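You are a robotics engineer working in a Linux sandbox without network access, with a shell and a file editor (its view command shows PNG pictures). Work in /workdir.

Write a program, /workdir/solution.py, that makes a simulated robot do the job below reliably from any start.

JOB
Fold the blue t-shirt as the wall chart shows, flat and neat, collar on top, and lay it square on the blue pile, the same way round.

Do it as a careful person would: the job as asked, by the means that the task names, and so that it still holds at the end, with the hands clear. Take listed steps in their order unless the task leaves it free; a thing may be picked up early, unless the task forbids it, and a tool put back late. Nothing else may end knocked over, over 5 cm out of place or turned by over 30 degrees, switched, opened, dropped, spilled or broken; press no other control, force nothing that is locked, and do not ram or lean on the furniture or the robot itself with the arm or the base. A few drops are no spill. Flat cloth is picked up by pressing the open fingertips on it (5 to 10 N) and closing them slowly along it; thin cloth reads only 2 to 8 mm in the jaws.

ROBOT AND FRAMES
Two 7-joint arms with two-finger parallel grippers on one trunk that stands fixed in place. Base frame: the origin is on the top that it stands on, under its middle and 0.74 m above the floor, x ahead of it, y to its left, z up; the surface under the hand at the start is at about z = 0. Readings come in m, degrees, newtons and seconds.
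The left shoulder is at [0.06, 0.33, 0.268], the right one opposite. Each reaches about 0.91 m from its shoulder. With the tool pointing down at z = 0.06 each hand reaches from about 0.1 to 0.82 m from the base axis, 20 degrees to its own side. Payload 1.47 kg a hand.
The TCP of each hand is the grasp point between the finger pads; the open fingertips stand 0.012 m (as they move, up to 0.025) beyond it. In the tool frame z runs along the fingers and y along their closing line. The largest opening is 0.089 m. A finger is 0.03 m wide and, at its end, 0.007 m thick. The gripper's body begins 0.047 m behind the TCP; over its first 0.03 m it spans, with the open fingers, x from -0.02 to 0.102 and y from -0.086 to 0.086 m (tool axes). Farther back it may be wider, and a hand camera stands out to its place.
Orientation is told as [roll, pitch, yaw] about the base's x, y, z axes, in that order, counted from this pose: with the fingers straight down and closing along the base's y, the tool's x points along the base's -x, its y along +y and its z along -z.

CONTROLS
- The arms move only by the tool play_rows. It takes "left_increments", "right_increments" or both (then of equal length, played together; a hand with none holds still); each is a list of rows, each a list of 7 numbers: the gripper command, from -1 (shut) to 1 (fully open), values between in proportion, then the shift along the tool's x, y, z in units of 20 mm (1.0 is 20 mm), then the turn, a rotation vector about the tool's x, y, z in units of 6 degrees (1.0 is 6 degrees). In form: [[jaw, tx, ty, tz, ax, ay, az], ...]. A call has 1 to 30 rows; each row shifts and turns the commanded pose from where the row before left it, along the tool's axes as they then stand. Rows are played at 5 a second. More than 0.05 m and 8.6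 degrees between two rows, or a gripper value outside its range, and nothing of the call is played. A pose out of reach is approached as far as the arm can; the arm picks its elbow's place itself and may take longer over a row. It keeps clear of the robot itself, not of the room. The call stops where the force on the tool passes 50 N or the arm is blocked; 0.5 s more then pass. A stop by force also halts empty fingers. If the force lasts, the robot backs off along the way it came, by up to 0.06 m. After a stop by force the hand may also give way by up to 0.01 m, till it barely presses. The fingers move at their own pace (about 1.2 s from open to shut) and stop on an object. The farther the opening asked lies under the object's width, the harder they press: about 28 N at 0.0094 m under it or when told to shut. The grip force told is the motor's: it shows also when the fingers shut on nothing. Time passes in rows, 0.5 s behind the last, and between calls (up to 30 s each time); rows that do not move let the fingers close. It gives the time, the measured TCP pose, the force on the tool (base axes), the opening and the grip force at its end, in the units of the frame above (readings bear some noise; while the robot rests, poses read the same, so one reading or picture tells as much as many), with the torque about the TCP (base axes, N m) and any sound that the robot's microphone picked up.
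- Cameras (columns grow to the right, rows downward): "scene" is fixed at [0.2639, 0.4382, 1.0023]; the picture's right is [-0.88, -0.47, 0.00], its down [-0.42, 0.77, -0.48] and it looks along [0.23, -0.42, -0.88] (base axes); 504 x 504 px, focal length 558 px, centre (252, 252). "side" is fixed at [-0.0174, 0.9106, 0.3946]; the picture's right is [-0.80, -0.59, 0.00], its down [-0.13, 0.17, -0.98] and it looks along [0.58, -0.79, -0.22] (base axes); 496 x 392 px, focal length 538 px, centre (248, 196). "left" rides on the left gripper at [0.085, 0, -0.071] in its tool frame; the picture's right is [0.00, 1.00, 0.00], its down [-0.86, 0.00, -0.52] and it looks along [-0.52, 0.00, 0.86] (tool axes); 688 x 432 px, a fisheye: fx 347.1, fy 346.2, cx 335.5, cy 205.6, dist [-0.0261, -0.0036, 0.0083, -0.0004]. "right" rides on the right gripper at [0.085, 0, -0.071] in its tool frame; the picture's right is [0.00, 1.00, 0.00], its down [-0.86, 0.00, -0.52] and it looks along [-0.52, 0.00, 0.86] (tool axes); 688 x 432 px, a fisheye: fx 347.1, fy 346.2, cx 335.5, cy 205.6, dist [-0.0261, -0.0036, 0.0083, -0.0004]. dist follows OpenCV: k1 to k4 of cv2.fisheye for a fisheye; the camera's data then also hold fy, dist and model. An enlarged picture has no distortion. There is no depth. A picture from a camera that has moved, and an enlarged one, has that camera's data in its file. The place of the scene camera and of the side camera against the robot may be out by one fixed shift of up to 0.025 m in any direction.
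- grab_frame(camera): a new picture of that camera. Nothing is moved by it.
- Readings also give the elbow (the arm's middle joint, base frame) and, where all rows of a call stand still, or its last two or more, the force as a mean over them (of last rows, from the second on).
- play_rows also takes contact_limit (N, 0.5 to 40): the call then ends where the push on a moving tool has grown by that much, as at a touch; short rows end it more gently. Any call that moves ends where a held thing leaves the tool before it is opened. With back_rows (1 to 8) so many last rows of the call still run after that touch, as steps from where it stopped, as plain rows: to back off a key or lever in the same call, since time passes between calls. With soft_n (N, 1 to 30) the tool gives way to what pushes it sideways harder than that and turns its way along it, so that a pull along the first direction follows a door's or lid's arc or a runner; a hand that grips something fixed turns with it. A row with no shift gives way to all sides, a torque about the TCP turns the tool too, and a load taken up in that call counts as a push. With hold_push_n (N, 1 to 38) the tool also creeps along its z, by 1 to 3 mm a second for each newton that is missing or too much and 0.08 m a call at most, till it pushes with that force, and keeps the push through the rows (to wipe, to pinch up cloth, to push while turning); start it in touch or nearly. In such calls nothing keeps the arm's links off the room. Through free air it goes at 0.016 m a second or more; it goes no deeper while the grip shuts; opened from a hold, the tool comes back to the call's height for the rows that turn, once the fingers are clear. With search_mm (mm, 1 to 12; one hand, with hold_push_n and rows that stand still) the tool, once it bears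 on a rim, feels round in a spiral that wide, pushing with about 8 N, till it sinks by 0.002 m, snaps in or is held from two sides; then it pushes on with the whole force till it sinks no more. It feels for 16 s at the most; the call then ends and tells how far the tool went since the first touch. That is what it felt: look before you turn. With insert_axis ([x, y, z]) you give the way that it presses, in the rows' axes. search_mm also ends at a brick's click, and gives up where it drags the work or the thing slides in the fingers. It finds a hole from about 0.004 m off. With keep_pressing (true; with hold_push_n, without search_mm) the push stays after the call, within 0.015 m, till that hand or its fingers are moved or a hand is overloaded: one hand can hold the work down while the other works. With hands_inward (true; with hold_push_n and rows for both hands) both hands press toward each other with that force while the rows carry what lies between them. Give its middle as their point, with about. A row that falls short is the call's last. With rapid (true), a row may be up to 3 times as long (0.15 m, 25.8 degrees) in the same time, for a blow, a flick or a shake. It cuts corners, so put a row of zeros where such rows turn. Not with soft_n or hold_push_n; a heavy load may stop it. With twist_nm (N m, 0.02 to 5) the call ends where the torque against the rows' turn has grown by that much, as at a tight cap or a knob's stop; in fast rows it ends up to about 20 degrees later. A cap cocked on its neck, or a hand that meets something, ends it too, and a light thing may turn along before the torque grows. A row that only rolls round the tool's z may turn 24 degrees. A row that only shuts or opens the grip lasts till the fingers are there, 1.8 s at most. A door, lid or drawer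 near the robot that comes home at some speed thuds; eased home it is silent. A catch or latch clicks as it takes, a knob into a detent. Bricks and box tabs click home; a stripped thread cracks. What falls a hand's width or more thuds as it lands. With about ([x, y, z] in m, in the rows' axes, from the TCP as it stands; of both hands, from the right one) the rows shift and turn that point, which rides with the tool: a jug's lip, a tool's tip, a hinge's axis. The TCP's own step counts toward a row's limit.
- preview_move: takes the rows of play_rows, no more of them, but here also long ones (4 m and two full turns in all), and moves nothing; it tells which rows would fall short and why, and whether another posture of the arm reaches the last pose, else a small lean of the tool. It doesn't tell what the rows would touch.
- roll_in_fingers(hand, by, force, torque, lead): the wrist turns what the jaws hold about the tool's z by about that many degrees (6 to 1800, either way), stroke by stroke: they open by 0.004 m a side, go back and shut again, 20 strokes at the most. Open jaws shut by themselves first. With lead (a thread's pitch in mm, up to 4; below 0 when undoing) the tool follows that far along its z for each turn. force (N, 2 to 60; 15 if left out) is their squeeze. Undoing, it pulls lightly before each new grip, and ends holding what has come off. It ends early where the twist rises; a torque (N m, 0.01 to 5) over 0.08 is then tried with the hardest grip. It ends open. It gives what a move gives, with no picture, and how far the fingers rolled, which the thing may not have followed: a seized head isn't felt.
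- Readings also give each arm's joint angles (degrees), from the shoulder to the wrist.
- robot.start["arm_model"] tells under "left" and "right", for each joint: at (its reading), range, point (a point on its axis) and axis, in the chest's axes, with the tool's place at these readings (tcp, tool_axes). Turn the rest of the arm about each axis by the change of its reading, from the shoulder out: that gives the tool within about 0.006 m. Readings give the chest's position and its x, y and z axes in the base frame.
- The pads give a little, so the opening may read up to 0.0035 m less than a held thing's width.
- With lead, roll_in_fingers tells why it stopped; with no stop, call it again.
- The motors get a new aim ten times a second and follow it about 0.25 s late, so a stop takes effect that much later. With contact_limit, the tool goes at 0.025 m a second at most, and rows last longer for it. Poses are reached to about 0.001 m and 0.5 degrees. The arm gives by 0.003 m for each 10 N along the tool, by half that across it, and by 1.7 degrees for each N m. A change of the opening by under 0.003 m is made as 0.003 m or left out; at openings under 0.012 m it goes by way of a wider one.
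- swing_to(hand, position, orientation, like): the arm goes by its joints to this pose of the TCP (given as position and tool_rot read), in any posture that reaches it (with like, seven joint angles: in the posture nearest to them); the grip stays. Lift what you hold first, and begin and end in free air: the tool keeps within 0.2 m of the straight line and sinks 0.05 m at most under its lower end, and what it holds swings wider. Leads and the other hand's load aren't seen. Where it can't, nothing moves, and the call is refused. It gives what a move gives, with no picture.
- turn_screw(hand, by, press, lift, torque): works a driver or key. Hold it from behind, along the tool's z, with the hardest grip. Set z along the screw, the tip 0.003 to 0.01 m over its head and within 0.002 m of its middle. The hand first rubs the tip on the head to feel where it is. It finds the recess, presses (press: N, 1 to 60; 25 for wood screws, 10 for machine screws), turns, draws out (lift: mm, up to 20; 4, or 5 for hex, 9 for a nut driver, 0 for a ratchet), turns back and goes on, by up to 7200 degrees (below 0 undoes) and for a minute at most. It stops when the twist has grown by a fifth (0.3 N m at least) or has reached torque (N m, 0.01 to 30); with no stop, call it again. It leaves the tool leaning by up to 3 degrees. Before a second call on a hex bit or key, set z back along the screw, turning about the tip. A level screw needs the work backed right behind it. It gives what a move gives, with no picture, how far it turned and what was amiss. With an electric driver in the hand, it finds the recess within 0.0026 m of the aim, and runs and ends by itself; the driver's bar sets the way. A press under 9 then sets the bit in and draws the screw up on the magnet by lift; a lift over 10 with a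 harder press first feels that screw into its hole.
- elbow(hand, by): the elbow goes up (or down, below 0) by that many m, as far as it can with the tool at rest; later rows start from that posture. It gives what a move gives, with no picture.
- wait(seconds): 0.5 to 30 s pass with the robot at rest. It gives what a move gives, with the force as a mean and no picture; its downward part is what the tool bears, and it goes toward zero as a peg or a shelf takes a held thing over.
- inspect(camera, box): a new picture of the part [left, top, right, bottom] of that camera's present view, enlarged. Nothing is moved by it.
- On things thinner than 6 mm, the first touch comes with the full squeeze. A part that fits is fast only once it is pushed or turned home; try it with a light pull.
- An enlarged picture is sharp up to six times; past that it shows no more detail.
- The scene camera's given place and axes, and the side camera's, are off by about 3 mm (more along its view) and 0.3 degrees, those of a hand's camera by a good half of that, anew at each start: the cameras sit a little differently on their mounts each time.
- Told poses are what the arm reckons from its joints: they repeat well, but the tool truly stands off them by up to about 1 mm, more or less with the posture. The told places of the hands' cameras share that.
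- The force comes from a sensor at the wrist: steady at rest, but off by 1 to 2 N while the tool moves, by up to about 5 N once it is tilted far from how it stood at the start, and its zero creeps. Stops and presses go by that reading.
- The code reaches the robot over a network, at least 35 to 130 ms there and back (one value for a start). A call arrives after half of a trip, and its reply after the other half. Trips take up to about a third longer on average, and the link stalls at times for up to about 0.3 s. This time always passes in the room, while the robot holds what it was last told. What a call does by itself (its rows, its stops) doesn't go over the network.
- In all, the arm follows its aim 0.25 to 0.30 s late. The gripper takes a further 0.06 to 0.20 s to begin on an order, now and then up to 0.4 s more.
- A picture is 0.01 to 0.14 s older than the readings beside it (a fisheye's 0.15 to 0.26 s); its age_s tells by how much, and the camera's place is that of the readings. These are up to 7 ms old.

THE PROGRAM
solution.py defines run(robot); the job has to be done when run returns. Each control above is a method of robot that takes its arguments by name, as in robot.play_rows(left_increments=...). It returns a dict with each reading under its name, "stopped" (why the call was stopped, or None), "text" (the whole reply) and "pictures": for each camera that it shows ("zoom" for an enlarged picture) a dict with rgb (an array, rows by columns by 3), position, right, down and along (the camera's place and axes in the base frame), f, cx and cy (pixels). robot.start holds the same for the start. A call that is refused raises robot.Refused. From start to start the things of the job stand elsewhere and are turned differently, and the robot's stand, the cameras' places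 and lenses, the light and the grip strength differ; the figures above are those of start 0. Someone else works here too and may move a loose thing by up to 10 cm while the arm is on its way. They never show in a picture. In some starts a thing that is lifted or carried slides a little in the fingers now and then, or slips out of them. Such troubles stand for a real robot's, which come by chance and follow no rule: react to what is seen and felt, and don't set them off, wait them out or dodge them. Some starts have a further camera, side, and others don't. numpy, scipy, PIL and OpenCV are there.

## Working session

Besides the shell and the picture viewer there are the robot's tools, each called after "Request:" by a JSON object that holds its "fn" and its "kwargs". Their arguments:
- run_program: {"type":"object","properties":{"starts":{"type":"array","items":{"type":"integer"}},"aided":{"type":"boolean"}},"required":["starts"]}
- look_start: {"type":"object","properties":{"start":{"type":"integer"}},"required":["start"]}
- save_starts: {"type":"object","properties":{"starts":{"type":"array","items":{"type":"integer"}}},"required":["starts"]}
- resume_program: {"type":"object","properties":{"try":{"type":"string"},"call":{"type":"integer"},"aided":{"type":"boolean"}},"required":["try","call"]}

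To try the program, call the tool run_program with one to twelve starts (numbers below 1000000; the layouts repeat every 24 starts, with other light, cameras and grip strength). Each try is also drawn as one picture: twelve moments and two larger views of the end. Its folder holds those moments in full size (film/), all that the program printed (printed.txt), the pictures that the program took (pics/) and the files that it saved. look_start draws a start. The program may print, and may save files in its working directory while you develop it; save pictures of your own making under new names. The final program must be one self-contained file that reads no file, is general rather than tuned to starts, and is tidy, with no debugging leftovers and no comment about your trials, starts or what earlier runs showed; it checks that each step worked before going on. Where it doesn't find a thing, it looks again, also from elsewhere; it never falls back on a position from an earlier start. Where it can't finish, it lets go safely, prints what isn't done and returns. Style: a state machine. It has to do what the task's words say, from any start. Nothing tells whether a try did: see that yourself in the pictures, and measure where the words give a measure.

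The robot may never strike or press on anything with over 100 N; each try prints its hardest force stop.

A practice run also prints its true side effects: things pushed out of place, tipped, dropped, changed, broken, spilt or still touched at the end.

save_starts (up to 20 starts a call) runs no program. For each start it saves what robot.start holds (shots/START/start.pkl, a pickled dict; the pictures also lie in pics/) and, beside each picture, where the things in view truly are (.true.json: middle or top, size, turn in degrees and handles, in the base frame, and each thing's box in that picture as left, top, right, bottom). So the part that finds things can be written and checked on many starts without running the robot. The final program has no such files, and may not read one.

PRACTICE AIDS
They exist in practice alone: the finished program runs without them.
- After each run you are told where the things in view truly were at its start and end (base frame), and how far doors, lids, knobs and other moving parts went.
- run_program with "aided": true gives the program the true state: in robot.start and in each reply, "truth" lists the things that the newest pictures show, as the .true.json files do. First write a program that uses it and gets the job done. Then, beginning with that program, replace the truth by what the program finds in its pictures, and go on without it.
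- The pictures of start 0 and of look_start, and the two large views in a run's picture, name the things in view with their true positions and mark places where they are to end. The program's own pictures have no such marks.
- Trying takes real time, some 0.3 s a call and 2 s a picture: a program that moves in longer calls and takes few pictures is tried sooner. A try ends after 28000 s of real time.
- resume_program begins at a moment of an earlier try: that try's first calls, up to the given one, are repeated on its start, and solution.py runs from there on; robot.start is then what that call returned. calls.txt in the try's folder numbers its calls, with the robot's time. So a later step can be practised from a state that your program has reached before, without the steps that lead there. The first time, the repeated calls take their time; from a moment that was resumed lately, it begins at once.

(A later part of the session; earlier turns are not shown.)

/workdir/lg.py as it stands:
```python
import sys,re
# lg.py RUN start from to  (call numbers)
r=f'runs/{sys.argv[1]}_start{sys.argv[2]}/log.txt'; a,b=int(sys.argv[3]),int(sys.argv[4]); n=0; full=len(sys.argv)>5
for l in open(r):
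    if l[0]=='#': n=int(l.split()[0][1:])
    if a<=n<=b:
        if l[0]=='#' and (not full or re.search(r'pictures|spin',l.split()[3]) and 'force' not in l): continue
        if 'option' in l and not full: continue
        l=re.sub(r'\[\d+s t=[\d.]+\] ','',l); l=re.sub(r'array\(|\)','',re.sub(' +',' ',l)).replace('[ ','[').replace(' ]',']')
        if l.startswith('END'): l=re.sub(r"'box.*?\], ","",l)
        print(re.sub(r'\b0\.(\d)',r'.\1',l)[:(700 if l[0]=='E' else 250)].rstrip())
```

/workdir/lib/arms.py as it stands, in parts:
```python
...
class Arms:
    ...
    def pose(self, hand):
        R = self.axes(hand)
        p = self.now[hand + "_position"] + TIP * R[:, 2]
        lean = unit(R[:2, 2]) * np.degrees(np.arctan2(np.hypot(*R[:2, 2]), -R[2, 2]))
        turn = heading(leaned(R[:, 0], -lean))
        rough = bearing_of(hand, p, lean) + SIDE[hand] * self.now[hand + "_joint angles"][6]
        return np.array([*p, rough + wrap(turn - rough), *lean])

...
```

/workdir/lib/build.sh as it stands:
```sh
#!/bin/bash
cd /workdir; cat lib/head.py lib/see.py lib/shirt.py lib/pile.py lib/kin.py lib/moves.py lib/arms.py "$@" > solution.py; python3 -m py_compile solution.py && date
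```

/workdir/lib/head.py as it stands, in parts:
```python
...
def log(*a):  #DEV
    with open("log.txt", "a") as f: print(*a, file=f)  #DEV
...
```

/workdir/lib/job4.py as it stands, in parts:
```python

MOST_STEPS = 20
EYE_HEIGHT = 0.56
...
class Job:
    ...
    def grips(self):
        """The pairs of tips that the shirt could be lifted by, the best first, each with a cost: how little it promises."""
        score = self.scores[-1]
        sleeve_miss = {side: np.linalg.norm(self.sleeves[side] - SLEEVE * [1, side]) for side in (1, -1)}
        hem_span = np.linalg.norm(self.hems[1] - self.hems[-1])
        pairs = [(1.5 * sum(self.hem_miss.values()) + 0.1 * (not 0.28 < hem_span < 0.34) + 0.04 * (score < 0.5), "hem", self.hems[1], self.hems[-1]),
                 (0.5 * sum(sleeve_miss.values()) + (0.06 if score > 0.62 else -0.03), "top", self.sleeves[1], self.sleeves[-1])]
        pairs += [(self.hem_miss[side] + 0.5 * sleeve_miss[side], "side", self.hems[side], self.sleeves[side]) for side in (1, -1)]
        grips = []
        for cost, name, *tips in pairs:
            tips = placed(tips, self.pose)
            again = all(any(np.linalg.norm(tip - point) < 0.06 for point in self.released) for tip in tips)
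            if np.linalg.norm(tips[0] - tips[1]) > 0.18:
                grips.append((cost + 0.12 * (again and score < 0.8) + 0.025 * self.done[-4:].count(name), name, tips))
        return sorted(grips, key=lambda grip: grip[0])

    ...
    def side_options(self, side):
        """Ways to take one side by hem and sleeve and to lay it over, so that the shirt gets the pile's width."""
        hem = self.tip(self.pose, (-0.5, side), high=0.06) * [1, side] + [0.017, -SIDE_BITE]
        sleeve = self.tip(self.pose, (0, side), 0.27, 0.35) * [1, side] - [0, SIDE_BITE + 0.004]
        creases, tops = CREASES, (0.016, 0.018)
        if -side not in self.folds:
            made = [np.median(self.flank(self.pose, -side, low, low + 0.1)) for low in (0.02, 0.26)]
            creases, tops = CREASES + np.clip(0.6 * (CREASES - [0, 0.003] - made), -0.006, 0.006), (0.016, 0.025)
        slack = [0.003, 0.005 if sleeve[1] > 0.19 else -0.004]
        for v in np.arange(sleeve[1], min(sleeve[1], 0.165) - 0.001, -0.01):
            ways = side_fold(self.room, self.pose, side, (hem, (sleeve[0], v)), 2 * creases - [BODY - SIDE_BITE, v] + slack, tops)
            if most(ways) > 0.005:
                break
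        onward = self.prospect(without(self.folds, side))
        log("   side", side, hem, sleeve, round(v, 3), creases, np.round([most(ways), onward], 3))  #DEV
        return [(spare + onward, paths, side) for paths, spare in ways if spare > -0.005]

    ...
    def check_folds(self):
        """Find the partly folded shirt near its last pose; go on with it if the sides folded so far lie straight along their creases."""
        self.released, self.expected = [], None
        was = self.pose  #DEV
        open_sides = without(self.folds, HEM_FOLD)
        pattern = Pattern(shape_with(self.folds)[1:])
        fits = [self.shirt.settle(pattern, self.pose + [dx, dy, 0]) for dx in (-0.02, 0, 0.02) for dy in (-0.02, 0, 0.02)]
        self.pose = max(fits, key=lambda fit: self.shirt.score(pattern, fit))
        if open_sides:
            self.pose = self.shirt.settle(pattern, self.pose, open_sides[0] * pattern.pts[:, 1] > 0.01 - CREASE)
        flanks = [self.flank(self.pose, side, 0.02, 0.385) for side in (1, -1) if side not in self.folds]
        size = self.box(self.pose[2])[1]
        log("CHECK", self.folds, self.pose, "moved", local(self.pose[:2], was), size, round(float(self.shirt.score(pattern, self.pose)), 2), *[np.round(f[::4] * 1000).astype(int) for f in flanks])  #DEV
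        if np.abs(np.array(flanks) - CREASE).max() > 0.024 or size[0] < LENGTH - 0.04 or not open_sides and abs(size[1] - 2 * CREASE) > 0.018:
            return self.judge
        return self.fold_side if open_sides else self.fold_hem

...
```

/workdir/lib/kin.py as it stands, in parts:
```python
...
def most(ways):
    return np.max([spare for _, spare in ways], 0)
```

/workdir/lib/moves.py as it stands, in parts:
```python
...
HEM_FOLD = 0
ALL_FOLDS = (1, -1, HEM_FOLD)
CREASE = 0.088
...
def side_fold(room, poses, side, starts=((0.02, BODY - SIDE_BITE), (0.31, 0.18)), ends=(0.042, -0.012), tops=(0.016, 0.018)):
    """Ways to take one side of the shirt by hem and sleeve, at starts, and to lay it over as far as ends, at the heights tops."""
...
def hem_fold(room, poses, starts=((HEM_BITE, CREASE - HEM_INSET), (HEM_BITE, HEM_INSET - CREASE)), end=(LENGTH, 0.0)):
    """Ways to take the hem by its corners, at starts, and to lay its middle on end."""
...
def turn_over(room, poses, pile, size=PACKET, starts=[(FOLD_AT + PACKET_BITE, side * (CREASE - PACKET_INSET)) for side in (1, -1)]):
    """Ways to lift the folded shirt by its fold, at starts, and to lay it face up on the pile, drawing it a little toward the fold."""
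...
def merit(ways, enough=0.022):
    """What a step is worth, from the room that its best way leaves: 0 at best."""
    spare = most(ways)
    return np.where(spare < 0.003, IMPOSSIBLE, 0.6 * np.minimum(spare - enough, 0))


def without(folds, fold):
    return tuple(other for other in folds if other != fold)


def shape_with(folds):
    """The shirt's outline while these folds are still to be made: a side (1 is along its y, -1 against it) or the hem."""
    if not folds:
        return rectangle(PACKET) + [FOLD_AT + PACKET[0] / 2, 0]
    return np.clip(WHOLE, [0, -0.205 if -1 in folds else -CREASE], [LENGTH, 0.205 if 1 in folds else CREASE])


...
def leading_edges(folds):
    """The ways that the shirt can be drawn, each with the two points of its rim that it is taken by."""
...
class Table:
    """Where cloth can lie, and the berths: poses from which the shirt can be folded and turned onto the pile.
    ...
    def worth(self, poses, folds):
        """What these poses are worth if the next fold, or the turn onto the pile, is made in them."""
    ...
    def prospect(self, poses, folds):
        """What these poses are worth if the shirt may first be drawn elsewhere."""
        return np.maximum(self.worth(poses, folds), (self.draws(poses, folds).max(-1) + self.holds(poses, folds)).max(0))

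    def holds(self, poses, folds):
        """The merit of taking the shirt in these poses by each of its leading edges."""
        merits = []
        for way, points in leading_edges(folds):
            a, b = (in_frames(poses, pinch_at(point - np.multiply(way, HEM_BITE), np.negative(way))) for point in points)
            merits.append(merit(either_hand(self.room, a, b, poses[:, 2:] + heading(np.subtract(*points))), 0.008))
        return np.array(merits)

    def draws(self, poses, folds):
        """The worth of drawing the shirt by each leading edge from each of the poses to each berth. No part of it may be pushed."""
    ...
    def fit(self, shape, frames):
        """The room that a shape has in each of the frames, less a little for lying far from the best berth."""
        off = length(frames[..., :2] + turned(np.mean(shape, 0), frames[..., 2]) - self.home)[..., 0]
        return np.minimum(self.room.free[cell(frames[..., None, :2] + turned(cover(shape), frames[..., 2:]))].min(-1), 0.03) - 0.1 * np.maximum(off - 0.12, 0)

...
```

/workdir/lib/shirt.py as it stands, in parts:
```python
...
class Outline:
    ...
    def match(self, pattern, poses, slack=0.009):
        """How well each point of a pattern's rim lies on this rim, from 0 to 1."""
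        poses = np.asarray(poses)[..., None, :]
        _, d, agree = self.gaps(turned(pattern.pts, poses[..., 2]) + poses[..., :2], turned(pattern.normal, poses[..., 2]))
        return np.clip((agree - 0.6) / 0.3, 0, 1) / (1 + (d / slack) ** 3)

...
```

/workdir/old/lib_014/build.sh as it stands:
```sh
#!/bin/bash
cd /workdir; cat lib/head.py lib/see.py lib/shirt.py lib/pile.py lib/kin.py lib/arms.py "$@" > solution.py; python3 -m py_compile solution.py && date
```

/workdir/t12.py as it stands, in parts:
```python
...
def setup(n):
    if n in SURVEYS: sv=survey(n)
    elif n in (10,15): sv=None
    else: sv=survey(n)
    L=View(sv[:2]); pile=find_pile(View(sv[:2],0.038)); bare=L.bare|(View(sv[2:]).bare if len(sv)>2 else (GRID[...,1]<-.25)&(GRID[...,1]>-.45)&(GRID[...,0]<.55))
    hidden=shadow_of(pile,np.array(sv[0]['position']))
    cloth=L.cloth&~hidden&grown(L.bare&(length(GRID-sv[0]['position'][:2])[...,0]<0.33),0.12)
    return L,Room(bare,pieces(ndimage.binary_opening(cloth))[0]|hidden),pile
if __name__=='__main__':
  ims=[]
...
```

```bash
cd /workdir; cat > t26.py <<'EOF'
from t12 import *
def route(T,pose,folds):
    out=[]; pose=np.array(pose,float)
    for _ in range(14):
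        P=pose[None]; w=T.worth(P,folds)[0]; D=T.draws(P,folds)[:,0]+T.holds(P,folds)
        if D.max()>w+1e-6:
            i,j=np.unravel_index(D.argmax(),D.shape); pose=T.berths[folds][0][j]; out.append(f"draw{leading_edges(folds)[i][0]}->{pose.round(2).tolist()} fit {T.fit(shape_with(folds),pose):.3f}"); continue
        if not folds: out.append(f"turn {most(turn_over(T.room,P,T.pile))[0]:.3f}"); break
        o=[(merit(w_)[0]+T.prospect(P,without(folds,f))[0],f,most(w_)[0]) for f in without(folds,HEM_FOLD) or folds for w_ in [side_fold(T.room,P,f) if f else hem_fold(T.room,P)]]
        _,f,sp=max(o); out.append(f"fold{f} {sp:.3f}"); folds=without(folds,f)
    return ' | '.join(out)
if __name__=='__main__':
  for n in map(int,[a for a in sys.argv[1:] if a!='v']):
    L,room,pile=setup(n); t=time.time(); T=Table(room,pile); print('==',n,round(time.time()-t),'s pile',pile)
    if 'v' in sys.argv:
        for folds,(B,W) in T.berths.items():
            print(folds,' '.join(f"[{B[k][0]:.2f},{B[k][1]:.2f},{B[k][2]:.0f}]{W[k]:.3f}" for h in np.unique(B[:,2]) for k in [np.argmax(B[:,2]==h)] if W[k]>-.3).replace('0.','.'))
    B,W=T.berths[ALL_FOLDS]; print(B[0],W[[0,10,40]],'fit',T.fit(shape_with(ALL_FOLDS),B[0]).round(3),route(T,B[0],ALL_FOLDS),flush=True)
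EOF
export OMP_NUM_THREADS=1; (python3 t26.py v 8 1 > /tmp/a.txt & python3 t26.py v 16 11 > /tmp/b.txt; wait); cat /tmp/a.txt /tmp/b.txt
```

```text
== 8 23 s pile [ 0.233  0.024 24.595]
() [.26,-.09,60]-.179 [.34,-.05,70]-.178 [.52,-.23,80]-.175 [.52,-.17,90]-.149 [.54,-.15,100]-.173 [.58,-.17,110]-.176 [.62,-.17,120]-.179 [.60,.01,130]-.114 [.58,.09,140]-.034 [.64,.11,150]-.031 [.74,.11,160]-.026 [.74,.21,170]-.003 [.72,.29,180]-.003 [.72,.35,190]-.018 [.62,.41,200]-.012 [.58,.47,210]-.015 [.74,.17,220]-.032 [.72,.21,230]-.012 [.66,.25,240]-.004 [.62,.25,250]-.004 [.56,.27,260]-.011 [.58,.31,270]-.033 [.50,.33,280]-.039 [.48,.29,290]-.038 [.42,.33,300]-.044
(0,) [.48,-.17,60]-.159 [.54,-.15,70]-.099 [.56,-.15,80]-.096 [.54,-.09,90]-.092 [.50,-.17,100]-.075 [.52,-.09,110]-.070 [.56,-.07,120]-.063 [.54,.09,130]-.038 [.58,.09,140]-.041 [.60,.15,150]-.040 [.60,.19,160]-.031 [.60,.23,170]-.029 [.56,.25,180]-.046 [.48,.25,190]-.051 [.48,.29,200]-.053 [.70,.11,230]-.113 [.66,.15,240]-.110 [.54,.29,250]-.070 [.52,.25,260]-.049 [.50,.27,270]-.036 [.48,.29,280]-.047 [.46,.19,290]-.056 [.32,.33,300]-.064
(1, 0) [.50,-.21,60]-.177 [.56,-.23,70]-.119 [.56,-.13,80]-.095 [.58,-.11,90]-.092 [.64,-.11,100]-.086 [.56,-.03,110]-.082 [.62,.05,120]-.067 [.58,.13,130]-.056 [.58,.19,140]-.050 [.58,.25,150]-.054 [.56,.29,160]-.071 [.64,.15,240]-.185 [.50,.25,250]-.104 [.52,.25,260]-.073 [.46,.27,270]-.082 [.42,.29,280]-.086 [.34,.33,290]-.102 [.40,.21,300]-.133
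(-1, 0) [.42,-.19,60]-.206 [.36,-.15,70]-.117 [.46,-.27,80]-.108 [.44,-.17,90]-.103 [.50,-.03,100]-.086 [.52,-.07,110]-.076 [.50,.05,120]-.102 [.50,.09,130]-.105 [.50,.17,140]-.110 [.68,.07,150]-.182 [.68,.09,240]-.159 [.68,.15,250]-.142 [.60,.13,260]-.080 [.60,.23,270]-.061 [.56,.27,280]-.055 [.50,.31,290]-.066 [.44,.33,300]-.080
(1, -1, 0) [.34,.11,60]-.212 [.34,.11,70]-.220 [.50,-.19,80]-.195 [.54,-.13,90]-.132 [.58,-.07,100]-.102 [.58,.03,110]-.101 [.60,.07,120]-.119 [.54,.17,130]-.124 [.58,.19,140]-.130 [.54,.25,150]-.151 [.52,.29,160]-.156 [.62,.13,250]-.184 [.58,.17,260]-.175 [.56,.21,270]-.163 [.50,.23,280]-.167 [.46,.27,290]-.188 [.40,.29,300]-.206
[  0.58   0.03 110.  ] [-0.101 -0.123 -0.129] fit 0.024 fold1 0.030 | draw(0, 1)->[0.52, -0.07, 110.0] fit 0.022 | fold-1 0.017 | draw(1, 0)->[0.58, 0.11, 140.0] fit 0.024 | fold0 0.012 | draw(-1, 0)->[0.74, 0.21, 170.0] fit 0.029 | turn 0.018
== 1 19 s pile [ 0.485 -0.087 69.248]
() [.22,-.21,80]-.113 [.26,-.19,90]-.104 [.28,-.19,100]-.101 [.40,-.19,110]-.097 [.36,-.23,120]-.081 [.58,-.13,130]-.071 [.62,-.07,140]-.068 [.62,.03,150]-.065 [.64,-.03,160]-.048 [.58,.09,170]-.039 [.60,.09,180]-.036 [.52,.09,190]-.033 [.54,.05,200]-.012 [.50,.09,210]-.006 [.50,.23,220]-.005 [.46,.23,230]-.005 [.42,.25,240]-.005 [.36,.25,250]-.005 [.30,.27,260]-.005 [.22,.27,270]-.008 [.16,.33,280]-.057 [.26,.49,290]-.040 [.18,.47,300]-.042
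(0,) [.18,-.09,60]-.133 [.18,-.13,70]-.129 [.18,-.17,80]-.114 [.24,-.15,90]-.111 [.22,-.19,100]-.131 [.32,-.27,110]-.154 [.36,.13,120]-.139 [.48,.13,130]-.143 [.42,.03,140]-.237 [.50,.21,180]-.107 [.46,.25,190]-.041 [.44,.27,200]-.035 [.42,.27,210]-.032 [.40,.33,220]-.030 [.42,.21,230]-.014 [.38,.21,240]-.006 [.34,.21,250]-.006 [.30,.19,260]-.022 [.16,.25,270]-.026 [.18,.15,280]-.038 [.16,-.05,290]-.037 [.14,-.07,300]-.056
(1, 0) [.24,-.07,60]-.144 [.20,-.23,70]-.131 [.22,-.15,80]-.124 [.26,-.09,90]-.140 [.30,-.23,100]-.149 [.34,-.33,110]-.155 [.46,.07,120]-.208 [.48,.11,140]-.210 [.46,.25,190]-.091 [.46,.27,200]-.077 [.44,.25,210]-.049 [.42,.29,220]-.034 [.40,.31,230]-.036 [.30,.25,240]-.060 [.26,.29,250]-.048 [.22,.31,260]-.050 [.14,.25,270]-.059 [.12,.27,280]-.067 [.14,-.09,290]-.099 [.14,.29,300]-.112
(-1, 0) [.14,-.07,60]-.146 [.14,-.11,70]-.131 [.14,-.19,80]-.125 [.16,-.23,90]-.131 [.22,-.31,100]-.151 [.30,-.39,110]-.156 [.40,.01,120]-.165 [.36,-.07,130]-.261 [.40,-.01,140]-.261 [.58,.13,190]-.168 [.52,.21,200]-.151 [.54,.17,210]-.089 [.54,.21,220]-.065 [.42,.21,230]-.045 [.42,.23,240]-.035 [.34,.29,250]-.057 [.30,.11,260]-.066 [.26,.13,270]-.072 [.22,.17,280]-.114 [.22,-.07,290]-.106 [.18,-.03,300]-.128
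(1, -1, 0) [.16,-.05,60]-.226 [.16,-.11,70]-.206 [.22,-.17,80]-.212 [.18,-.11,90]-.231 [.24,-.31,100]-.259 [.30,-.35,110]-.244 [.40,.01,120]-.245 [.58,.15,190]-.240 [.54,.23,200]-.191 [.46,.25,210]-.139 [.44,.29,220]-.087 [.40,.31,230]-.109 [.32,.39,240]-.166 [.30,.19,250]-.234 [.24,.11,260]-.177 [.16,.29,270]-.164 [.12,.29,280]-.207 [.14,.33,290]-.217 [.14,.29,300]-.189
[  0.44   0.29 220.  ] [-0.087 -0.114 -0.157] fit 0.01 fold1 0.029 | draw(0, 1)->[0.46, 0.27, 230.0] fit 0.027 | draw(1, 0)->[0.42, 0.23, 240.0] fit 0.004 | fold-1 0.006 | draw(0, -1)->[0.38, 0.21, 240.0] fit 0.020 | fold0 0.022 | turn 0.014
== 16 24 s pile [ 0.487 -0.08  18.476]
() [.06,-.13,60]-.093 [.12,-.21,70]-.069 [.20,-.15,80]-.065 [.26,-.15,90]-.063 [.24,-.25,100]-.059 [.32,-.21,110]-.035 [.40,-.21,120]-.033 [.44,-.21,130]-.031 [.64,-.05,140]-.028 [.60,-.03,150]-.004 [.60,.03,160]-.001 [.64,.07,170]-.001 [.62,.13,180]-.000 [.60,.17,190]-.000 [.52,.15,200]-.003 [.54,.23,210]-.001 [.46,.13,220]-.002 [.42,.13,230]-.002 [.36,.21,240]-.002 [.32,.19,250]-.009 [.26,.19,260]-.031 [.22,.31,270]-.063 [.30,.47,280]-.040 [.24,.47,290]-.048 [.08,.41,300]-.068
(0,) [.18,-.09,60]-.085 [.18,-.17,70]-.073 [.20,-.15,80]-.065 [.24,-.15,90]-.069 [.30,.03,100]-.088 [.36,.03,110]-.093 [.44,.07,120]-.107 [.46,.07,130]-.110 [.50,.11,140]-.118 [.42,-.33,150]-.115 [.50,.17,160]-.113 [.48,.15,170]-.217 [.50,.19,180]-.058 [.48,.21,190]-.055 [.48,.15,200]-.036 [.44,.13,210]-.054 [.48,.27,220]-.042 [.36,.17,230]-.032 [.36,.21,240]-.009 [.32,.23,250]-.019 [.22,.27,260]-.037 [.24,.11,270]-.039 [.20,.15,280]-.037 [.18,-.03,290]-.050 [.16,.03,300]-.059
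(1, 0) [.22,-.09,60]-.105 [.20,-.13,70]-.101 [.22,-.17,80]-.082 [.24,-.11,90]-.101 [.30,-.27,100]-.111 [.34,-.33,110]-.115 [.42,-.33,120]-.128 [.50,.11,130]-.160 [.54,.15,140]-.164 [.52,.17,150]-.165 [.62,.15,180]-.086 [.50,.25,190]-.076 [.48,.23,200]-.059 [.44,.23,210]-.068 [.40,.29,220]-.074 [.36,.23,230]-.075 [.30,.23,240]-.067 [.26,.21,250]-.074 [.20,.17,260]-.059 [.14,.17,270]-.093 [.16,.01,280]-.101 [.14,-.07,290]-.105 [.22,.37,300]-.113
(-1, 0) [.12,-.09,60]-.099 [.12,-.15,70]-.086 [.14,-.19,80]-.079 [.16,-.19,90]-.083 [.20,-.25,100]-.093 [.28,-.31,110]-.110 [.32,-.35,120]-.223 [.34,-.37,130]-.217 [.48,.09,140]-.200 [.60,.07,180]-.241 [.48,.11,190]-.147 [.60,.15,200]-.116 [.54,.17,210]-.111 [.44,.17,220]-.089 [.42,.21,230]-.067 [.40,.23,240]-.081 [.38,.33,250]-.132 [.30,.11,260]-.104 [.26,.11,270]-.095 [.22,.15,280]-.092 [.22,-.07,290]-.121 [.18,-.01,300]-.112
(1, -1, 0) [.16,-.05,60]-.184 [.16,-.13,70]-.176 [.18,-.17,80]-.145 [.18,-.19,90]-.180 [.18,-.19,100]-.213 [.54,-.23,110]-.208 [.40,.03,120]-.218 [.34,-.37,130]-.281 [.48,.23,190]-.247 [.46,.25,200]-.194 [.46,.23,210]-.155 [.42,.25,220]-.150 [.38,.23,230]-.177 [.34,.17,240]-.210 [.28,.13,250]-.201 [.22,.11,260]-.209 [.20,.35,270]-.260 [.16,.31,280]-.229 [.10,.27,290]-.224 [.16,-.09,300]-.204
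[ 0.18 -0.17 80.  ] [-0.145 -0.158 -0.183] fit -0.014 fold-1 0.040 | draw(0, -1)->[0.22, -0.17, 80.0] fit 0.012 | fold1 0.004 | fold0 0.023 | draw(-1, 0)->[0.38, -0.23, 120.0] fit 0.030 | draw(0, -1)->[0.6, -0.03, 150.0] fit 0.029 | turn 0.016
== 11 27 s pile [ 0.277 -0.256 -9.637]
() [.10,-.15,60]-.097 [.12,-.21,70]-.094 [.28,-.15,80]-.074 [.40,-.33,90]-.068 [.44,-.29,100]-.065 [.48,-.21,110]-.062 [.48,-.21,120]-.043 [.52,-.23,130]-.036 [.54,-.13,140]-.033 [.52,-.13,150]-.031 [.54,-.13,160]-.007 [.54,-.07,170]-.004 [.54,.01,180]-.001 [.54,.15,190]-.003 [.54,.23,200]-.005 [.54,.31,210]-.006 [.54,.39,220]-.006 [.54,.41,230]-.008 [.46,.45,240]-.031 [.50,.41,250]-.034 [.44,.45,260]-.038 [.34,.39,270]-.042 [.28,.35,280]-.065 [.18,.35,290]-.067 [.18,.39,300]-.071
(0,) [.24,-.03,60]-.102 [.32,-.13,70]-.092 [.24,-.11,80]-.082 [.30,-.09,90]-.072 [.32,-.09,100]-.072 [.40,-.07,110]-.088 [.36,-.11,120]-.107 [.36,-.07,130]-.111 [.40,-.07,140]-.115 [.50,.01,150]-.138 [.52,.13,160]-.142 [.50,-.07,170]-.143 [.52,-.03,180]-.126 [.50,.05,190]-.122 [.48,.13,200]-.119 [.44,.23,210]-.086 [.46,.23,220]-.118 [.40,.31,230]-.136 [.48,.23,240]-.126 [.42,.31,250]-.155 [.44,.29,260]-.159 [.44,.29,270]-.180
(1, 0) [.24,.03,60]-.099 [.34,-.15,70]-.096 [.36,-.13,80]-.090 [.32,-.11,90]-.076 [.32,-.09,100]-.083 [.40,-.07,110]-.090 [.48,-.03,120]-.107 [.48,.11,130]-.130 [.48,.03,140]-.149 [.48,.01,150]-.139 [.50,.11,160]-.157 [.52,.13,170]-.149 [.50,.13,180]-.141 [.50,.29,190]-.140 [.48,.29,200]-.128 [.44,.23,210]-.104 [.46,.21,220]-.135 [.38,.31,230]-.152 [.32,.37,240]-.151 [.28,.33,250]-.174 [.30,.33,260]-.175 [.24,.33,270]-.179 [.22,.39,280]-.200 [.16,.29,290]-.211 [.18,.41,300]-.235
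(-1, 0) [.20,.03,60]-.108 [.16,-.07,70]-.093 [.20,-.09,80]-.088 [.26,-.09,90]-.082 [.32,-.09,100]-.083 [.30,-.11,110]-.101 [.36,.13,120]-.109 [.38,-.07,130]-.124 [.46,-.01,140]-.142 [.44,-.09,150]-.141 [.52,-.01,160]-.152 [.50,.07,170]-.146 [.50,-.03,180]-.128 [.50,.05,190]-.124 [.50,.09,200]-.122 [.46,.15,210]-.129 [.46,.21,220]-.120 [.46,.23,230]-.131 [.50,.23,240]-.140 [.40,.29,250]-.164 [.42,.33,260]-.166 [.44,.29,270]-.176 [.38,.29,280]-.202 [.18,.29,290]-.216 [.16,.27,300]-.245
(1, -1, 0) [.18,-.03,60]-.130 [.26,.01,70]-.125 [.28,-.13,80]-.108 [.32,-.11,90]-.100 [.32,-.09,100]-.093 [.42,-.07,110]-.116 [.38,-.01,120]-.141 [.34,-.05,130]-.201 [.48,.05,140]-.231 [.44,-.05,150]-.178 [.48,.03,160]-.157 [.50,.07,170]-.147 [.52,.11,180]-.144 [.50,.15,190]-.158 [.48,.19,200]-.156 [.46,.23,210]-.155 [.46,.21,220]-.176 [.42,.27,230]-.177 [.40,.31,240]-.175 [.38,.37,250]-.181 [.36,.37,260]-.190 [.38,.29,270]-.222 [.20,.29,280]-.242 [.16,.31,290]-.264 [.12,.25,300]-.286
[  0.32  -0.09 100.  ] [-0.093 -0.106 -0.115] fit 0.014 fold1 0.018 | fold-1 0.005 | fold0 0.013 | draw(-1, 0)->[0.54, -0.07, 140.0] fit 0.030 | draw(0, 1)->[0.54, 0.07, 180.0] fit 0.030 | turn 0.021
```

```bash
cd /workdir; cat sq.py lib/runs.py t24.py; python3 sq.py 018
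```

```text
import sys,re,glob
for d in sorted(glob.glob(f'runs/{sys.argv[1]}_start*'),key=lambda d:int(d.split('start')[1])):
    if len(sys.argv)>2 and d.split('start')[1] not in sys.argv[2:]: continue
    out=[]
    for l in open(d+'/log.txt'):
        w=l.split()
        if not w: continue
        if w[0]=='STRING': out.append('str')
        elif w[0]=='RELAY': out.append(w[1])
        elif w[0]=='JUDGE': out.append('('+(w[1][1:] if w[1]!='unknown' else '?')+')')
        elif w[0]=='FOLD': out.append('F'+(w[2] if w[1]=='side' else 'hem'))
        elif w[0] in('DRAW','SHIFT','TURN','UNFINISHED','ONPILE','MISHAP','LOST','MISSED','POSTURE','PILE','PACKET','Traceback'): out.append(w[0])
        elif w[0][0]=='#' and re.search(r'force|block',l): out.append('!')
    last=[l for l in open(d+'/log.txt') if l[0]=='#'][-1].split()
    print(d.split('start')[1],int(d.split('start')[1])%24,last[1],last[2],' '.join(out))
from lib.dev import *
def pics(run):
    fs=sorted(f for f in glob.glob(f'/workdir/runs/{run}/pics/*.json') if not os.path.basename(f).startswith('000') and 'true' not in f)
    fs.sort(key=lambda f:int(os.path.basename(f).split('_')[0]))
    return [(int(os.path.basename(f).split('_')[0])-k-1,f) for k,f in enumerate(fs)]
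def nums(l): return [np.array(x.replace(',',' ').split(),float) for x in re.findall(r'\[([-\d\. ,e]*)\]',l)]
def events(run):
    P=pics(run); out=[]; n=0; k=0
    for l in open(f'/workdir/runs/{run}/log.txt'):
        if l[0]=='#': n=int(l.split()[0][1:]); k+=l.split()[3].endswith('/pictures')
        if l.startswith(('LOOK','END')):
            m=re.search(r'(\[\[.*\]\]) (\[.*\]) (\S+) (\S+)',l) if l[0]=='L' else None
            T=(np.array(ast.literal_eval(m[1])),np.array(ast.literal_eval(m[2])),float(m[3]),float(m[4])) if m else None
            if l[0]=='E':
                t=[t for t in ast.literal_eval(l[4:]) if t['name']=='blue t-shirt']
                if t: t=t[0]; T=(np.array(t['own_corners']),np.array(t['neck']),t['lies_open'],t['top_z'])
            out.append(dict(n=n,pair=[f for c,f in P[k-2:k]],T=T,lines=[l],calls=[],pile=nums(l)[0] if l[0]=='L' else out[-1]['pile']))
        elif out: out[-1]['calls' if l[0]=='#' else 'lines'].append(l); 
    return out
def tile(run,i,e,k=0.8,box=(0.05,0.78,-0.3,0.55)):
    v=View([load(f) for f in e['pair']]); T=e['T']
    marks=[(T[0][0],(0,0,255)),(T[0][1],(0,0,255)),(T[0][2],(0,255,0)),(T[0][3],(0,255,0)),(T[1],(0,255,255))] if T else []
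    marks=[(p[:2],c) for p,c in marks]; a=[]; sc=''
    for l in e['lines']:
        w=l.split()
        if w[0]=='JUDGE': sc=w[1][:4]
        if w[0] in('RELAY','FOLD'): a.append(' '.join(w[1:2]) if w[0]=='RELAY' else 'F'+w[1])
        elif w[0] in('STRING','DRAW','TURN','SHIFT','LOST','MISSED','MISHAP'): a.append(w[0][:4])
    for l in e['calls']:
        if '/take' in l or ' take ' in l:
            for m in re.finditer(r'\| [lr] \[([^\]]*)\] \[[^\]]*\] F\[[^\]]*\] w([\d\.]+)',l):
                p=np.array(m[1].split(),float)
                if float(m[2])<20 and p[2]<0.08: marks.append((p[:2],(255,255,255)))
    return show(bright(v.rgb),box=box,k=k,marks=marks,text=f'{run[9:]} i{i} #{e["n"]} {sc}\n'+' '.join(a))
from lib.runs import *
import sys
def name(T,p):
    pts=np.vstack([T[0][:,:2],T[1][None,:2]]); d=np.linalg.norm(pts-p,axis=1); k=d.argmin()
    return 'HHSSN'[k]+'abab '[k].strip()+f'{d[k]*100:.0f}'
for d in sorted(glob.glob(f'runs/{sys.argv[1]}_start*')):
    run=d.split('/')[1]; E=events(run); out=[]
    for i,e in enumerate(E):
        if not e['T']: continue
        sc=''; act=None
        for l in e['lines']:
            w=l.split()
            if w[0]=='JUDGE': sc=('s'+w[-1][1:4] if w[1]=='unknown' else w[1][1:4])
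            if w[0]=='STRING': act='str '+name(e['T'],nums(l)[0])
            if w[0]=='RELAY': n=nums(l); act=w[1]+' '+name(e['T'],n[0])+','+name(e['T'],n[1])
            if w[0]=='FOLD': act='F'
        if act: out.append(f'({sc}){act}' if act!='F' else f'({sc})F')
    print(run[9:],' '.join(out).replace('()F ',''))
48 0 [4777s t=619.8] (?) str (?) spread (?) str (?) spread (.29) hem MISHAP POSTURE POSTURE (.31) berth (.33) side (.33) top (.35) str (?) spread (.28) hem (.31) side (.33) berth POSTURE (.38) berth (.4) top (.39) hem POSTURE (.36) side (.47) side (.48) berth UNFINISHED
49 1 [2910s t=363.4] (?) str (?) spread (?) str (?) spread (.32) side ! (.86) F1 F-1 ! MISHAP LOST DRAW F-1 ! Fhem PACKET TURN ONPILE
50 2 [4410s t=574.8] (?) str MISHAP (?) str (?) str (?) spread (?) str POSTURE (?) spread (.48) top (.6) berth (.73) hem (.77) side POSTURE POSTURE (.76) top (.55) berth ! (.81) F1 F-1 DRAW ! ! MISHAP LOST DRAW DRAW ! ! MISHAP LOST UNFINISHED
51 3 [4784s t=626.0] (?) str MISSED MISSED MISHAP LOST (?) str (?) str (.28) side (.42) top (.59) berth (.84) hem (.89) berth POSTURE (.66) berth (.63) berth (.7) berth (.73) berth (.76) berth (.76) berth (.74) berth (.75) berth (.75) F1 MISSED DRAW F-1 UNFINISHED
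52 4 [4889s t=612.0] (?) str LOST (?) str (?) spread (.25) top (.25) side (.31) top (.44) berth (.59) side (.86) str (?) str (?) spread (.49) top MISHAP (?) str MISSED (?) spread (.59) hem POSTURE (.72) top (.59) berth (.69) F1 DRAW UNFINISHED
53 5 [4153s t=523.9] (?) str MISSED (?) str (?) spread (?) str (?) spread (.39) top ! (.58) berth (.81) F-1 F1 (.27) side (.51) side (.8) F1 DRAW F-1 Fhem PACKET TURN ONPILE
54 6 [5006s t=659.3] (?) str (?) str (?) spread (.41) top (.55) hem (.84) top (.6) side (.83) berth (.58) berth (.52) top (.51) side (.88) side (.37) top (.55) berth (.71) F1 (.43) top (.31) side (.47) side (.81) berth (.7) berth UNFINISHED
55 7 [3678s t=485.9] (?) str LOST (?) str (?) spread (.3) top (.39) berth (.56) hem (.59) side (.57) top (.59) berth (.76) F1 DRAW F-1 Fhem PACKET TURN ONPILE
56 8 [3675s t=489.5] (?) str (?) str (?) spread (.58) top (.56) hem POSTURE (.85) berth (.93) F1 DRAW DRAW DRAW F-1 DRAW Fhem PACKET TURN ONPILE
57 9 [2315s t=293.3] (?) str MISSED (?) spread (.49) side (.86) berth MISHAP LOST (.88) berth (.69) F-1 F1 Fhem POSTURE PACKET TURN ONPILE
60 12 [4767s t=625.4] (?) str (?) spread (.29) side (.33) side (.32) berth (.34) top (.29) str (?) spread (.47) top (.63) berth (.83) F-1 (.43) side (.44) berth (.39) berth (.41) str (?) spread (.32) side (.35) side POSTURE (.33) berth (.32) berth UNFINISHED
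62 14 [4551s t=614.5] POSTURE (?) str (?) str (.27) side POSTURE (.55) top (.62) berth (.79) F-1 POSTURE F1 (.27) side (.5) side (.83) berth (.78) F1 F-1 POSTURE (.28) side (.6) side (.77) top (.62) berth (.84) F-1 F1 (.28) side (.49) side UNFINISHED
```

```bash
cd /workdir; python3 - <<'EOF'
import re,glob,collections
R=collections.defaultdict(lambda:[0,0,0])
for d in glob.glob('runs/018_*'):
    t0=s0=0
    for l in open(d+'/log.txt'):
        m=re.match(r'#\d+ \[(\d+)s t=([\d.]+)\] (\S+)',l)
        if m:
            t,s=int(m[1]),float(m[2]); r=R[m[3]]; r[0]+=1; r[1]+=t-t0; r[2]+=s-s0; t0,s0=t,s
for k,r in sorted(R.items(),key=lambda kv:-kv[1][1])[:14]: print(k,r[0],'real',r[1],'sim',round(r[2]),'ratio',round(r[1]/max(r[2],1),1))
EOF
python3 lg.py 018 57 20 45 | cut -c1-170
```

```text
transfer/carry 336 real 23892 sim 1445 ratio 16.5
transfer/take 584 real 12076 sim 1375 ratio 8.8
transfer/let_go 374 real 6089 sim 524 ratio 11.6
look/pictures 398 real 3223 sim 992 ratio 3.3
pictures/rest 437 real 1949 sim 965 ratio 2.0
take/spin 178 real 1532 sim 564 ratio 2.7
rest/spin 260 real 665 sim 408 ratio 1.6
survey/pictures 48 real 175 sim 90 ratio 1.9
recover/let_go 16 real 146 sim 21 ratio 7.1
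rest/untangle 16 real 100 sim 67 ratio 1.5
onto_pile/pictures 10 real 36 sim 20 ratio 1.8
check_pile/pictures 10 real 32 sim 18 ratio 1.8
MISSED left
LOOK 37 pile [.352 -.241 22.862] area .0554 [[.436, .022, .004], [.456, .037, .002], [.432, .258, .001], [.427, .196, .021]] [.422, .435, .015] .38 .05
JUDGE unknown [] .451
RELAY spread [.391 .013] [.425 .425] [.22 .09 0.] .039
```

```bash
cd /workdir; python3 - <<'EOF'
s=open('lib/job4.py').read()
s=s.replace('''        if np.abs(np.array(flanks) - CREASE).max() > 0.024 or size''','''        if np.abs(np.percentile(flanks, [15, 100], axis=1) - CREASE).max() > 0.024 or size''')
s=s.replace('''[(1.5 * sum(self.hem_miss.values()) + 0.1 *''','''[(0.012 + 1.5 * sum(self.hem_miss.values()) + 0.1 *''')
s=s.replace('MOST_STEPS = 20','MOST_STEPS = 23')
open('lib/job4.py','w').write(s)
EOF
lib/build.sh lib/job4.py; export OMP_NUM_THREADS=1; (python3 t6.py 3 9 20 4 > /tmp/m6.txt &  python3 t6.py 22 13 21 8 > /tmp/m11.txt; wait); cat /tmp/m6.txt /tmp/m11.txt
```

```text
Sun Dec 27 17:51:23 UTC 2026
===== 3 40 s 315 sim
str | spread | top | side*[ .527 .313 234.374] | side 1 .014 | DRAW (0, 1) [ .624 .083 161.479] [ .6 .07 170. ] -.022 | side -1 .019 | hem | TURN | ONPILE
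===== 9 50 s 285 sim
str | spread | top | hem*[ .621 .11 180.034] | side 1 .011 | side -1 .012 | hem | TURN | ONPILE
===== 20 39 s 314 sim
str | spread | top | hem*[ .58 .211 179.972] | side 1 .014 | DRAW (0, 1) [ .605 .206 -178.087] [ .64 .13 180. ] -.022 | side -1 .013 | hem | TURN | ONPILE
===== 4 31 s 329 sim
str | spread | top | hem*[ .56 .249 180.034] | side 1 .009 | DRAW (0, 1) [ .584 .246 -178.14 ] [ .54 .13 180. ] -.021 | side -1 .014 | hem | TURN | ONPILE
===== 22 39 s 315 sim
str | spread | top | hem*[ .522 .134 169.791] | side 1 .022 | DRAW (0, 1) [ .545 .125 171.63 ] [ .54 .07 180. ] -.013 | side -1 .024 | hem | TURN | ONPILE
===== 13 51 s 286 sim
str | spread | top | hem*[ .601 .13 180.106] | side -1 .03 | side 1 .03 | hem | TURN | ONPILE
===== 21 33 s 324 sim
str | spread | top | side*[ .507 .393 234.158] | side 1 -.017 | DRAW (0, 1) [ .603 .164 161.415] [ .52 .09 170. ] -.04 | side -1 .007 | hem | TURN | ONPILE
===== 8 30 s 386 sim
str | spread | side | top | hem*[ .484 .23 279.91 ] | side -1 -.115 | DRAW (-1, 0) [ .481 .246 -78.325] [ .46 .33 270. ] -.147 | side 1 -.045 | DRAW (0, 1) [ .456 .329 -89.613] [ .5 .27 270. ] -.065 | hem | TURN | ONPILE
```

```bash
cd /workdir; python3 - <<'EOF'
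s=open('lib/job4.py').read()
s=s.replace('''return [(spare + onward, paths, side) for''','''return [(0.55 * min(spare, 0.022) + 0.05 * spare + onward, paths, side) for''')
open('lib/job4.py','w').write(s)
EOF
lib/build.sh lib/job4.py; export OMP_NUM_THREADS=1; (python3 t6.py 3 > /tmp/m6.txt &  python3 t6.py 22 > /tmp/m11.txt; wait); cat /tmp/m6.txt /tmp/m11.txt; cp solution.py old/solution_020.py
```

```text
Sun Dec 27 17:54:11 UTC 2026
===== 3 40 s 315 sim
BERTHS () 463 [ 0.62 0.37 220. ] -0.000 | [ 0.72 0.09 180. ] -0.000 | [ 0.04 -0.21 60. ] -0.096 |
BERTHS (0,) 463 [ 0.52 0.15 200. ] -0.001 | [ 0.5 0.19 210. ] -0.010 | [ 0.26 0.27 250. ] -0.557 |
BERTHS (1, 0) 460 [ 0.6 0.19 180. ] -0.008 | [ 0.52 0.23 190. ] -0.020 | [ 0.24 0.33 250. ] -0.573 |
BERTHS (-1, 0) 439 [ 0.54 0.15 200. ] -0.003 | [ 0.56 0.19 200. ] -0.015 | [ 0.24 0.33 280. ] -0.577 |
BERTHS (1, -1, 0) 454 [ 0.54 0.21 190. ] -0.022 | [ 0.64 0.07 160. ] -0.029 | [ 0.28 0.33 250. ] -0.589 |
JUDGE unknown [] 0.234
STRING left [0.469 0.258] [ 0.4 0.51 -90. ] 0.041
JUDGE unknown [] 0.473
RELAY spread [0.392 0.074] [0.401 0.511] [ 0.56 0.19 180. ] 0.039
JUDGE 0.6 [ 0.665 0.049 140.605] down False 0 parts [0.08 0.99 0. 1. ] hems [0.005 0.155] [ 0.32 -0.238] sleeves [0.321 0.242] [ 0.323 -0.239]
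 grip top -0.024
 option top 1 False 0.028 [ 0.28 0.21 -20. ]
 option top -1 False 0.033 [ 0.4 0.31 270. ]
RELAY top [0.552 0.42 ] [0.281 0.081] [ 0.4 0.31 270. ] 0.058 expect (array([ 0.403, -0.01 , 90.775]), np.True_) turns [[-129.0, 0.0, 0.0], [0.0, -34.0, 5.0]] [[51.0, 0.0, 0.0], [180.0, 28.0, 32.0]]
JUDGE 0.67 [ 0.407 -0.013 92.164] up True 1197 parts [1. 1. 1. 0.] hems [0.001 0.154] [ 0.002 -0.154] sleeves [0.317 0.241] [ 0.318 -0.24 ]
 grip side 0.007
 option side 1 False 0.014 [ 0.22 0.29 -50. ]
 option side -1 False 0.016 [ 0.62 0.23 200. ]
 option side -1 True 0.015 [ 0.527 0.313 234.374]
 grip side 0.007
 option side 1 False 0.009 [ 0.18 0.15 10. ]
 option side 1 True -1.046 [ 0.31 -0.053 115.617]
 option side -1 False 0.023 [ 0.62 0.13 160. ]
 grip hem 0.023
 option hem 1 False 0.029 [ 0.18 0.07 30. ]
 option hem -1 False 0.026 [ 0.52 0.35 220. ]
 option hem -1 True 0.029 [ 0.581 0.17 179.936]
 option hem 1 False -0.002 [ 0.26 0.33 -40. ]
 option hem 1 True -1.091 [ 0.403 0.201 209.936]
 option hem -1 False 0.009 [ 0.38 -0.01 90. ]
RELAY side* [0.177 0.286] [0.269 0. ] [ 0.527 0.313 234.374] 0.008 expect (array([ 0.62, 0.09, 160. ]), np.False_) turns [[-72.0, -10.0, 32.0], [-36.0, 0.0, 0.0]] [[18.0, 0.0, 0.0], [54.0, 21.0, 19.0]
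JUDGE 0.98 [ 0.625 0.086 161.543] down True 0 parts [0.99 0.99 0.99 0.99] hems [0.003 0.153] [ 0.003 -0.153] sleeves [0.32 0.242] [ 0.32 -0.243]
 shortfall 0.005
 side 1 [0.021 0.136] [0.32 0.22] 0.22 [0.089 0.087] [ 0.04 -0.026]
 side -1 [0.022 0.136] [0.32 0.221] 0.171 [0.089 0.087] [-0.109 -0.021]
FOLD side 1 -0.012 [[-18.0, 0.0, 0.0], [-18.0, 0.0, 0.0]] [[-18.0, 0.0, 0.0], [-18.0, 0.0, 0.0]]
CHECK (-1, 0) [ 0.624 0.083 161.479] moved [0. 0.003] [0.429 0.244] 0.93 [84 84 84 84 84 83 84 85 85 85]
 side -1 [0.023 0.138] [0.317 0.183] 0.173 [0.092 0.087] [-0.106 -0.02 ]
DRAW (0, 1) [ 0.624 0.083 161.479] [ 0.6 0.07 170. ] -0.022
CHECK (-1, 0) [ 0.599 0.068 169.914] moved [0.001 0.002] [0.429 0.245] 0.95 [85 85 85 85 85 85 85 84 85 85]
 side -1 [0.023 0.138] [0.321 0.184] 0.184 [0.092 0.087] [ 0.03 -0.011]
FOLD side -1 0.002 [[-10.0, 0.0, 0.0], [-10.0, 0.0, 0.0]] [[-10.0, 10.0, -2.0], [-10.0, 0.0, 0.0]]
CHECK (0,) [ 0.598 0.068 169.889] moved [ 0.001 -0. ] [0.429 0.174] 0.96 [87 87 87 87 87 87 87 87 87 88] [86 87 87 87 88 88 87 87 87 87]
 way 0.026 (np.float64(0.026), [[80.0, -9.0, -13.0], [80.0, -24.0, -6.0]], [[80.0, -4.0, 15.0], [80.0, 2.0, 14.0]])
FOLD hem [0.429 0.174] [0.022 0.072] [ 0.022 -0.071] 0.422 -0.0
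PACKET [ 0.357 0.111 169.854] at [ 0.243 -0. ] [0.206 0.182] out 0.001 fill 0.987
 way 0.013 (np.float64(0.013), [[-100.0, -12.0, -12.0], [-61.0, 7.0, -12.0]], [[-100.0, -7.0, 16.0], [-61.0, -9.0, 12.0]])
TURN [ 0.596 0.068 169.854] [ 0.305 -0.182 28.552]
MISSED left right
ONPILE [array([-0.011, -0.019, 0.593])] [-0.114 -0.102] [0.099 0.077]

===== 22 40 s 315 sim
BERTHS () 463 [ 0.64 0.29 210. ] -0.000 | [ 0.64 0.23 200. ] -0.000 | [ 0.04 0.43 300. ] -0.500 |
BERTHS (0,) 463 [ 0.54 0.05 180. ] -0.001 | [ 0.52 0.17 200. ] -0.009 | [ 0.5 0.25 280. ] -0.563 |
BERTHS (1, 0) 463 [ 0.54 0.21 190. ] -0.009 | [ 0.52 0.21 190. ] -0.018 | [ 0.24 0.31 300. ] -0.573 |
BERTHS (-1, 0) 448 [ 0.54 0.05 180. ] -0.001 | [ 0.52 0.13 190. ] -0.011 | [ 0.28 0.31 260. ] -0.570 |
BERTHS (1, -1, 0) 454 [ 0.52 0.13 180. ] -0.014 | [ 0.54 0.21 190. ] -0.020 | [ 0.5 -0.01 130. ] -0.587 |
JUDGE unknown [] 0.235
STRING left [0.234 0.012] [ 0.32 0.47 -90. ] 0.041
JUDGE unknown [] 0.473
RELAY spread [0.312 0.034] [0.323 0.472] [ 0.52 0.21 180. ] 0.025
JUDGE 0.6 [ 0.625 0.351 -140.646] down False 0 parts [0.08 0. 1. 1. ] hems [0.319 0.237] [ 0.004 -0.155] sleeves [0.323 0.239] [ 0.323 -0.242]
 grip top -0.024
 option top 1 False 0.02 [ 0.36 -0.03 90. ]
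 option top -1 False 0.028 [ 0.48 0.19 160. ]
 grip side 0.007
 option side 1 False 0.021 [ 0.38 0.39 -90. ]
 option side 1 True 0.025 [ 0.389 0.351 255.545]
 option side -1 False 0.018 [ 0.4 0.39 260. ]
RELAY top [0.241 0.318] [ 0.512 -0.02 ] [ 0.48 0.19 160. ] 0.052 expect (array([ 0.18 , 0.302, -20.678]), np.True_) turns [[-51.0, -14.0, 17.0], [-110.0, 1.0, -0.0]] [[129.0, 0.0, 0.0], [70.0, 0.0, 0.
JUDGE 0.67 [ 0.186 0.297 -19.216] up True 1194 parts [1. 1. 0.99 0. ] hems [0.001 0.155] [ 0.001 -0.154] sleeves [0.319 0.243] [ 0.318 -0.241]
 grip side 0.004
 option side 1 False -1.008 [ 0.14 0.29 -40. ]
 option side -1 False 0.012 [ 0.58 0.19 170. ]
 option side -1 True 0.012 [ 0.468 0.335 234.18 ]
 grip side 0.007
 option side 1 False -0.006 [ 0.12 0.07 30. ]
 option side -1 False 0.011 [ 0.52 0.19 190. ]
 option side -1 True -0.999 [ 0.396 -0.008 105.834]
 option side 1 False -0.013 [ 0.12 0.07 30. ]
 option side 1 True -1.035 [ 0.316 -0.088 105.834]
 option side -1 False 0.014 [ 0.58 0.19 170. ]
 grip hem 0.021
 option hem 1 False 0.024 [ 0.38 0.37 -90. ]
 option hem -1 False 0.012 [ 0.36 -0.03 100. ]
 option hem -1 True 0.035 [ 0.522 0.134 169.791]
RELAY hem* [0.248 0.422] [0.158 0.161] [ 0.522 0.134 169.791] 0.014 expect (array([ 0.54, 0.13, 170. ]), np.False_) turns [[71.0, -5.0, -15.0], [80.0, 0.0, 0.0]] [[71.0, 0.0, 0.0], [80.0, 0.0, 0.0]]
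JUDGE 0.85 [ 0.545 0.126 171.454] down True 0 parts [1. 1. 1. 1.] hems [0.002 0.155] [ 0.003 -0.155] sleeves [0.321 0.204] [ 0.326 -0.203]
 shortfall 0.004
 side 1 [0.021 0.139] [0.319 0.183] 0.183 [0.089 0.087] [ 0.039 -0.017]
 side -1 [0.022 0.138] [0.322 0.181] 0.171 [0.089 0.087] [-0.049 -0.017]
FOLD side 1 -0.003 [[-9.0, 0.0, 0.0], [-9.0, -6.0, 5.0]] [[171.0, 0.0, 0.0], [171.0, 0.0, 0.0]]
CHECK (-1, 0) [ 0.545 0.125 171.63 ] moved [0. 0.001] [0.428 0.245] 0.95 [85 85 85 85 85 84 85 85 85 84]
 side -1 [0.021 0.138] [0.317 0.182] 0.172 [0.091 0.086] [-0.049 -0.017]
DRAW (0, 1) [ 0.545 0.125 171.63 ] [ 0.54 0.07 180. ] -0.013
CHECK (-1, 0) [ 0.539 0.068 179.928] moved [0.001 0.002] [0.428 0.246] 0.96 [85 85 85 85 85 85 85 85 85 85]
 side -1 [0.022 0.138] [0.317 0.183] 0.183 [0.091 0.086] [ 0.024 -0. ]
FOLD side -1 0.013 [[-0.0, -18.0, 0.0], [-0.0, 0.0, 0.0]] [[180.0, 10.0, -0.0], [180.0, 0.0, 0.0]]
CHECK (0,) [ 0.539 0.068 -179.984] moved [ 0. -0.] [0.43 0.174] 0.96 [87 87 87 87 87 87 87 87 87 87] [87 87 87 87 87 87 87 87 87 87]
 way 0.025 (np.float64(0.025), [[90.0, -7.0, -0.0], [90.0, -25.0, -0.0]], [[-90.0, -7.0, -0.0], [-90.0, -25.0, -0.0]])
FOLD hem [0.43 0.174] [0.023 0.072] [ 0.024 -0.072] 0.425 0.0
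PACKET [ 0.297 0.068 -180. ] at [ 0.242 -0. ] [0.206 0.182] out 0.0 fill 0.993
 way 0.022 (np.float64(0.022), [[90.0, -10.0, -14.0], [92.0, 1.0, -14.0]], [[-90.0, -10.0, 14.0], [-88.0, -5.0, 14.0]])
TURN [ 0.54 0.068 -180. ] [ 0.37 -0.178 2.488]
MISSED left right
ONPILE [array([ 0.003, -0.023, -0.306])] [-0.103 -0.105] [0.104 0.078]
```

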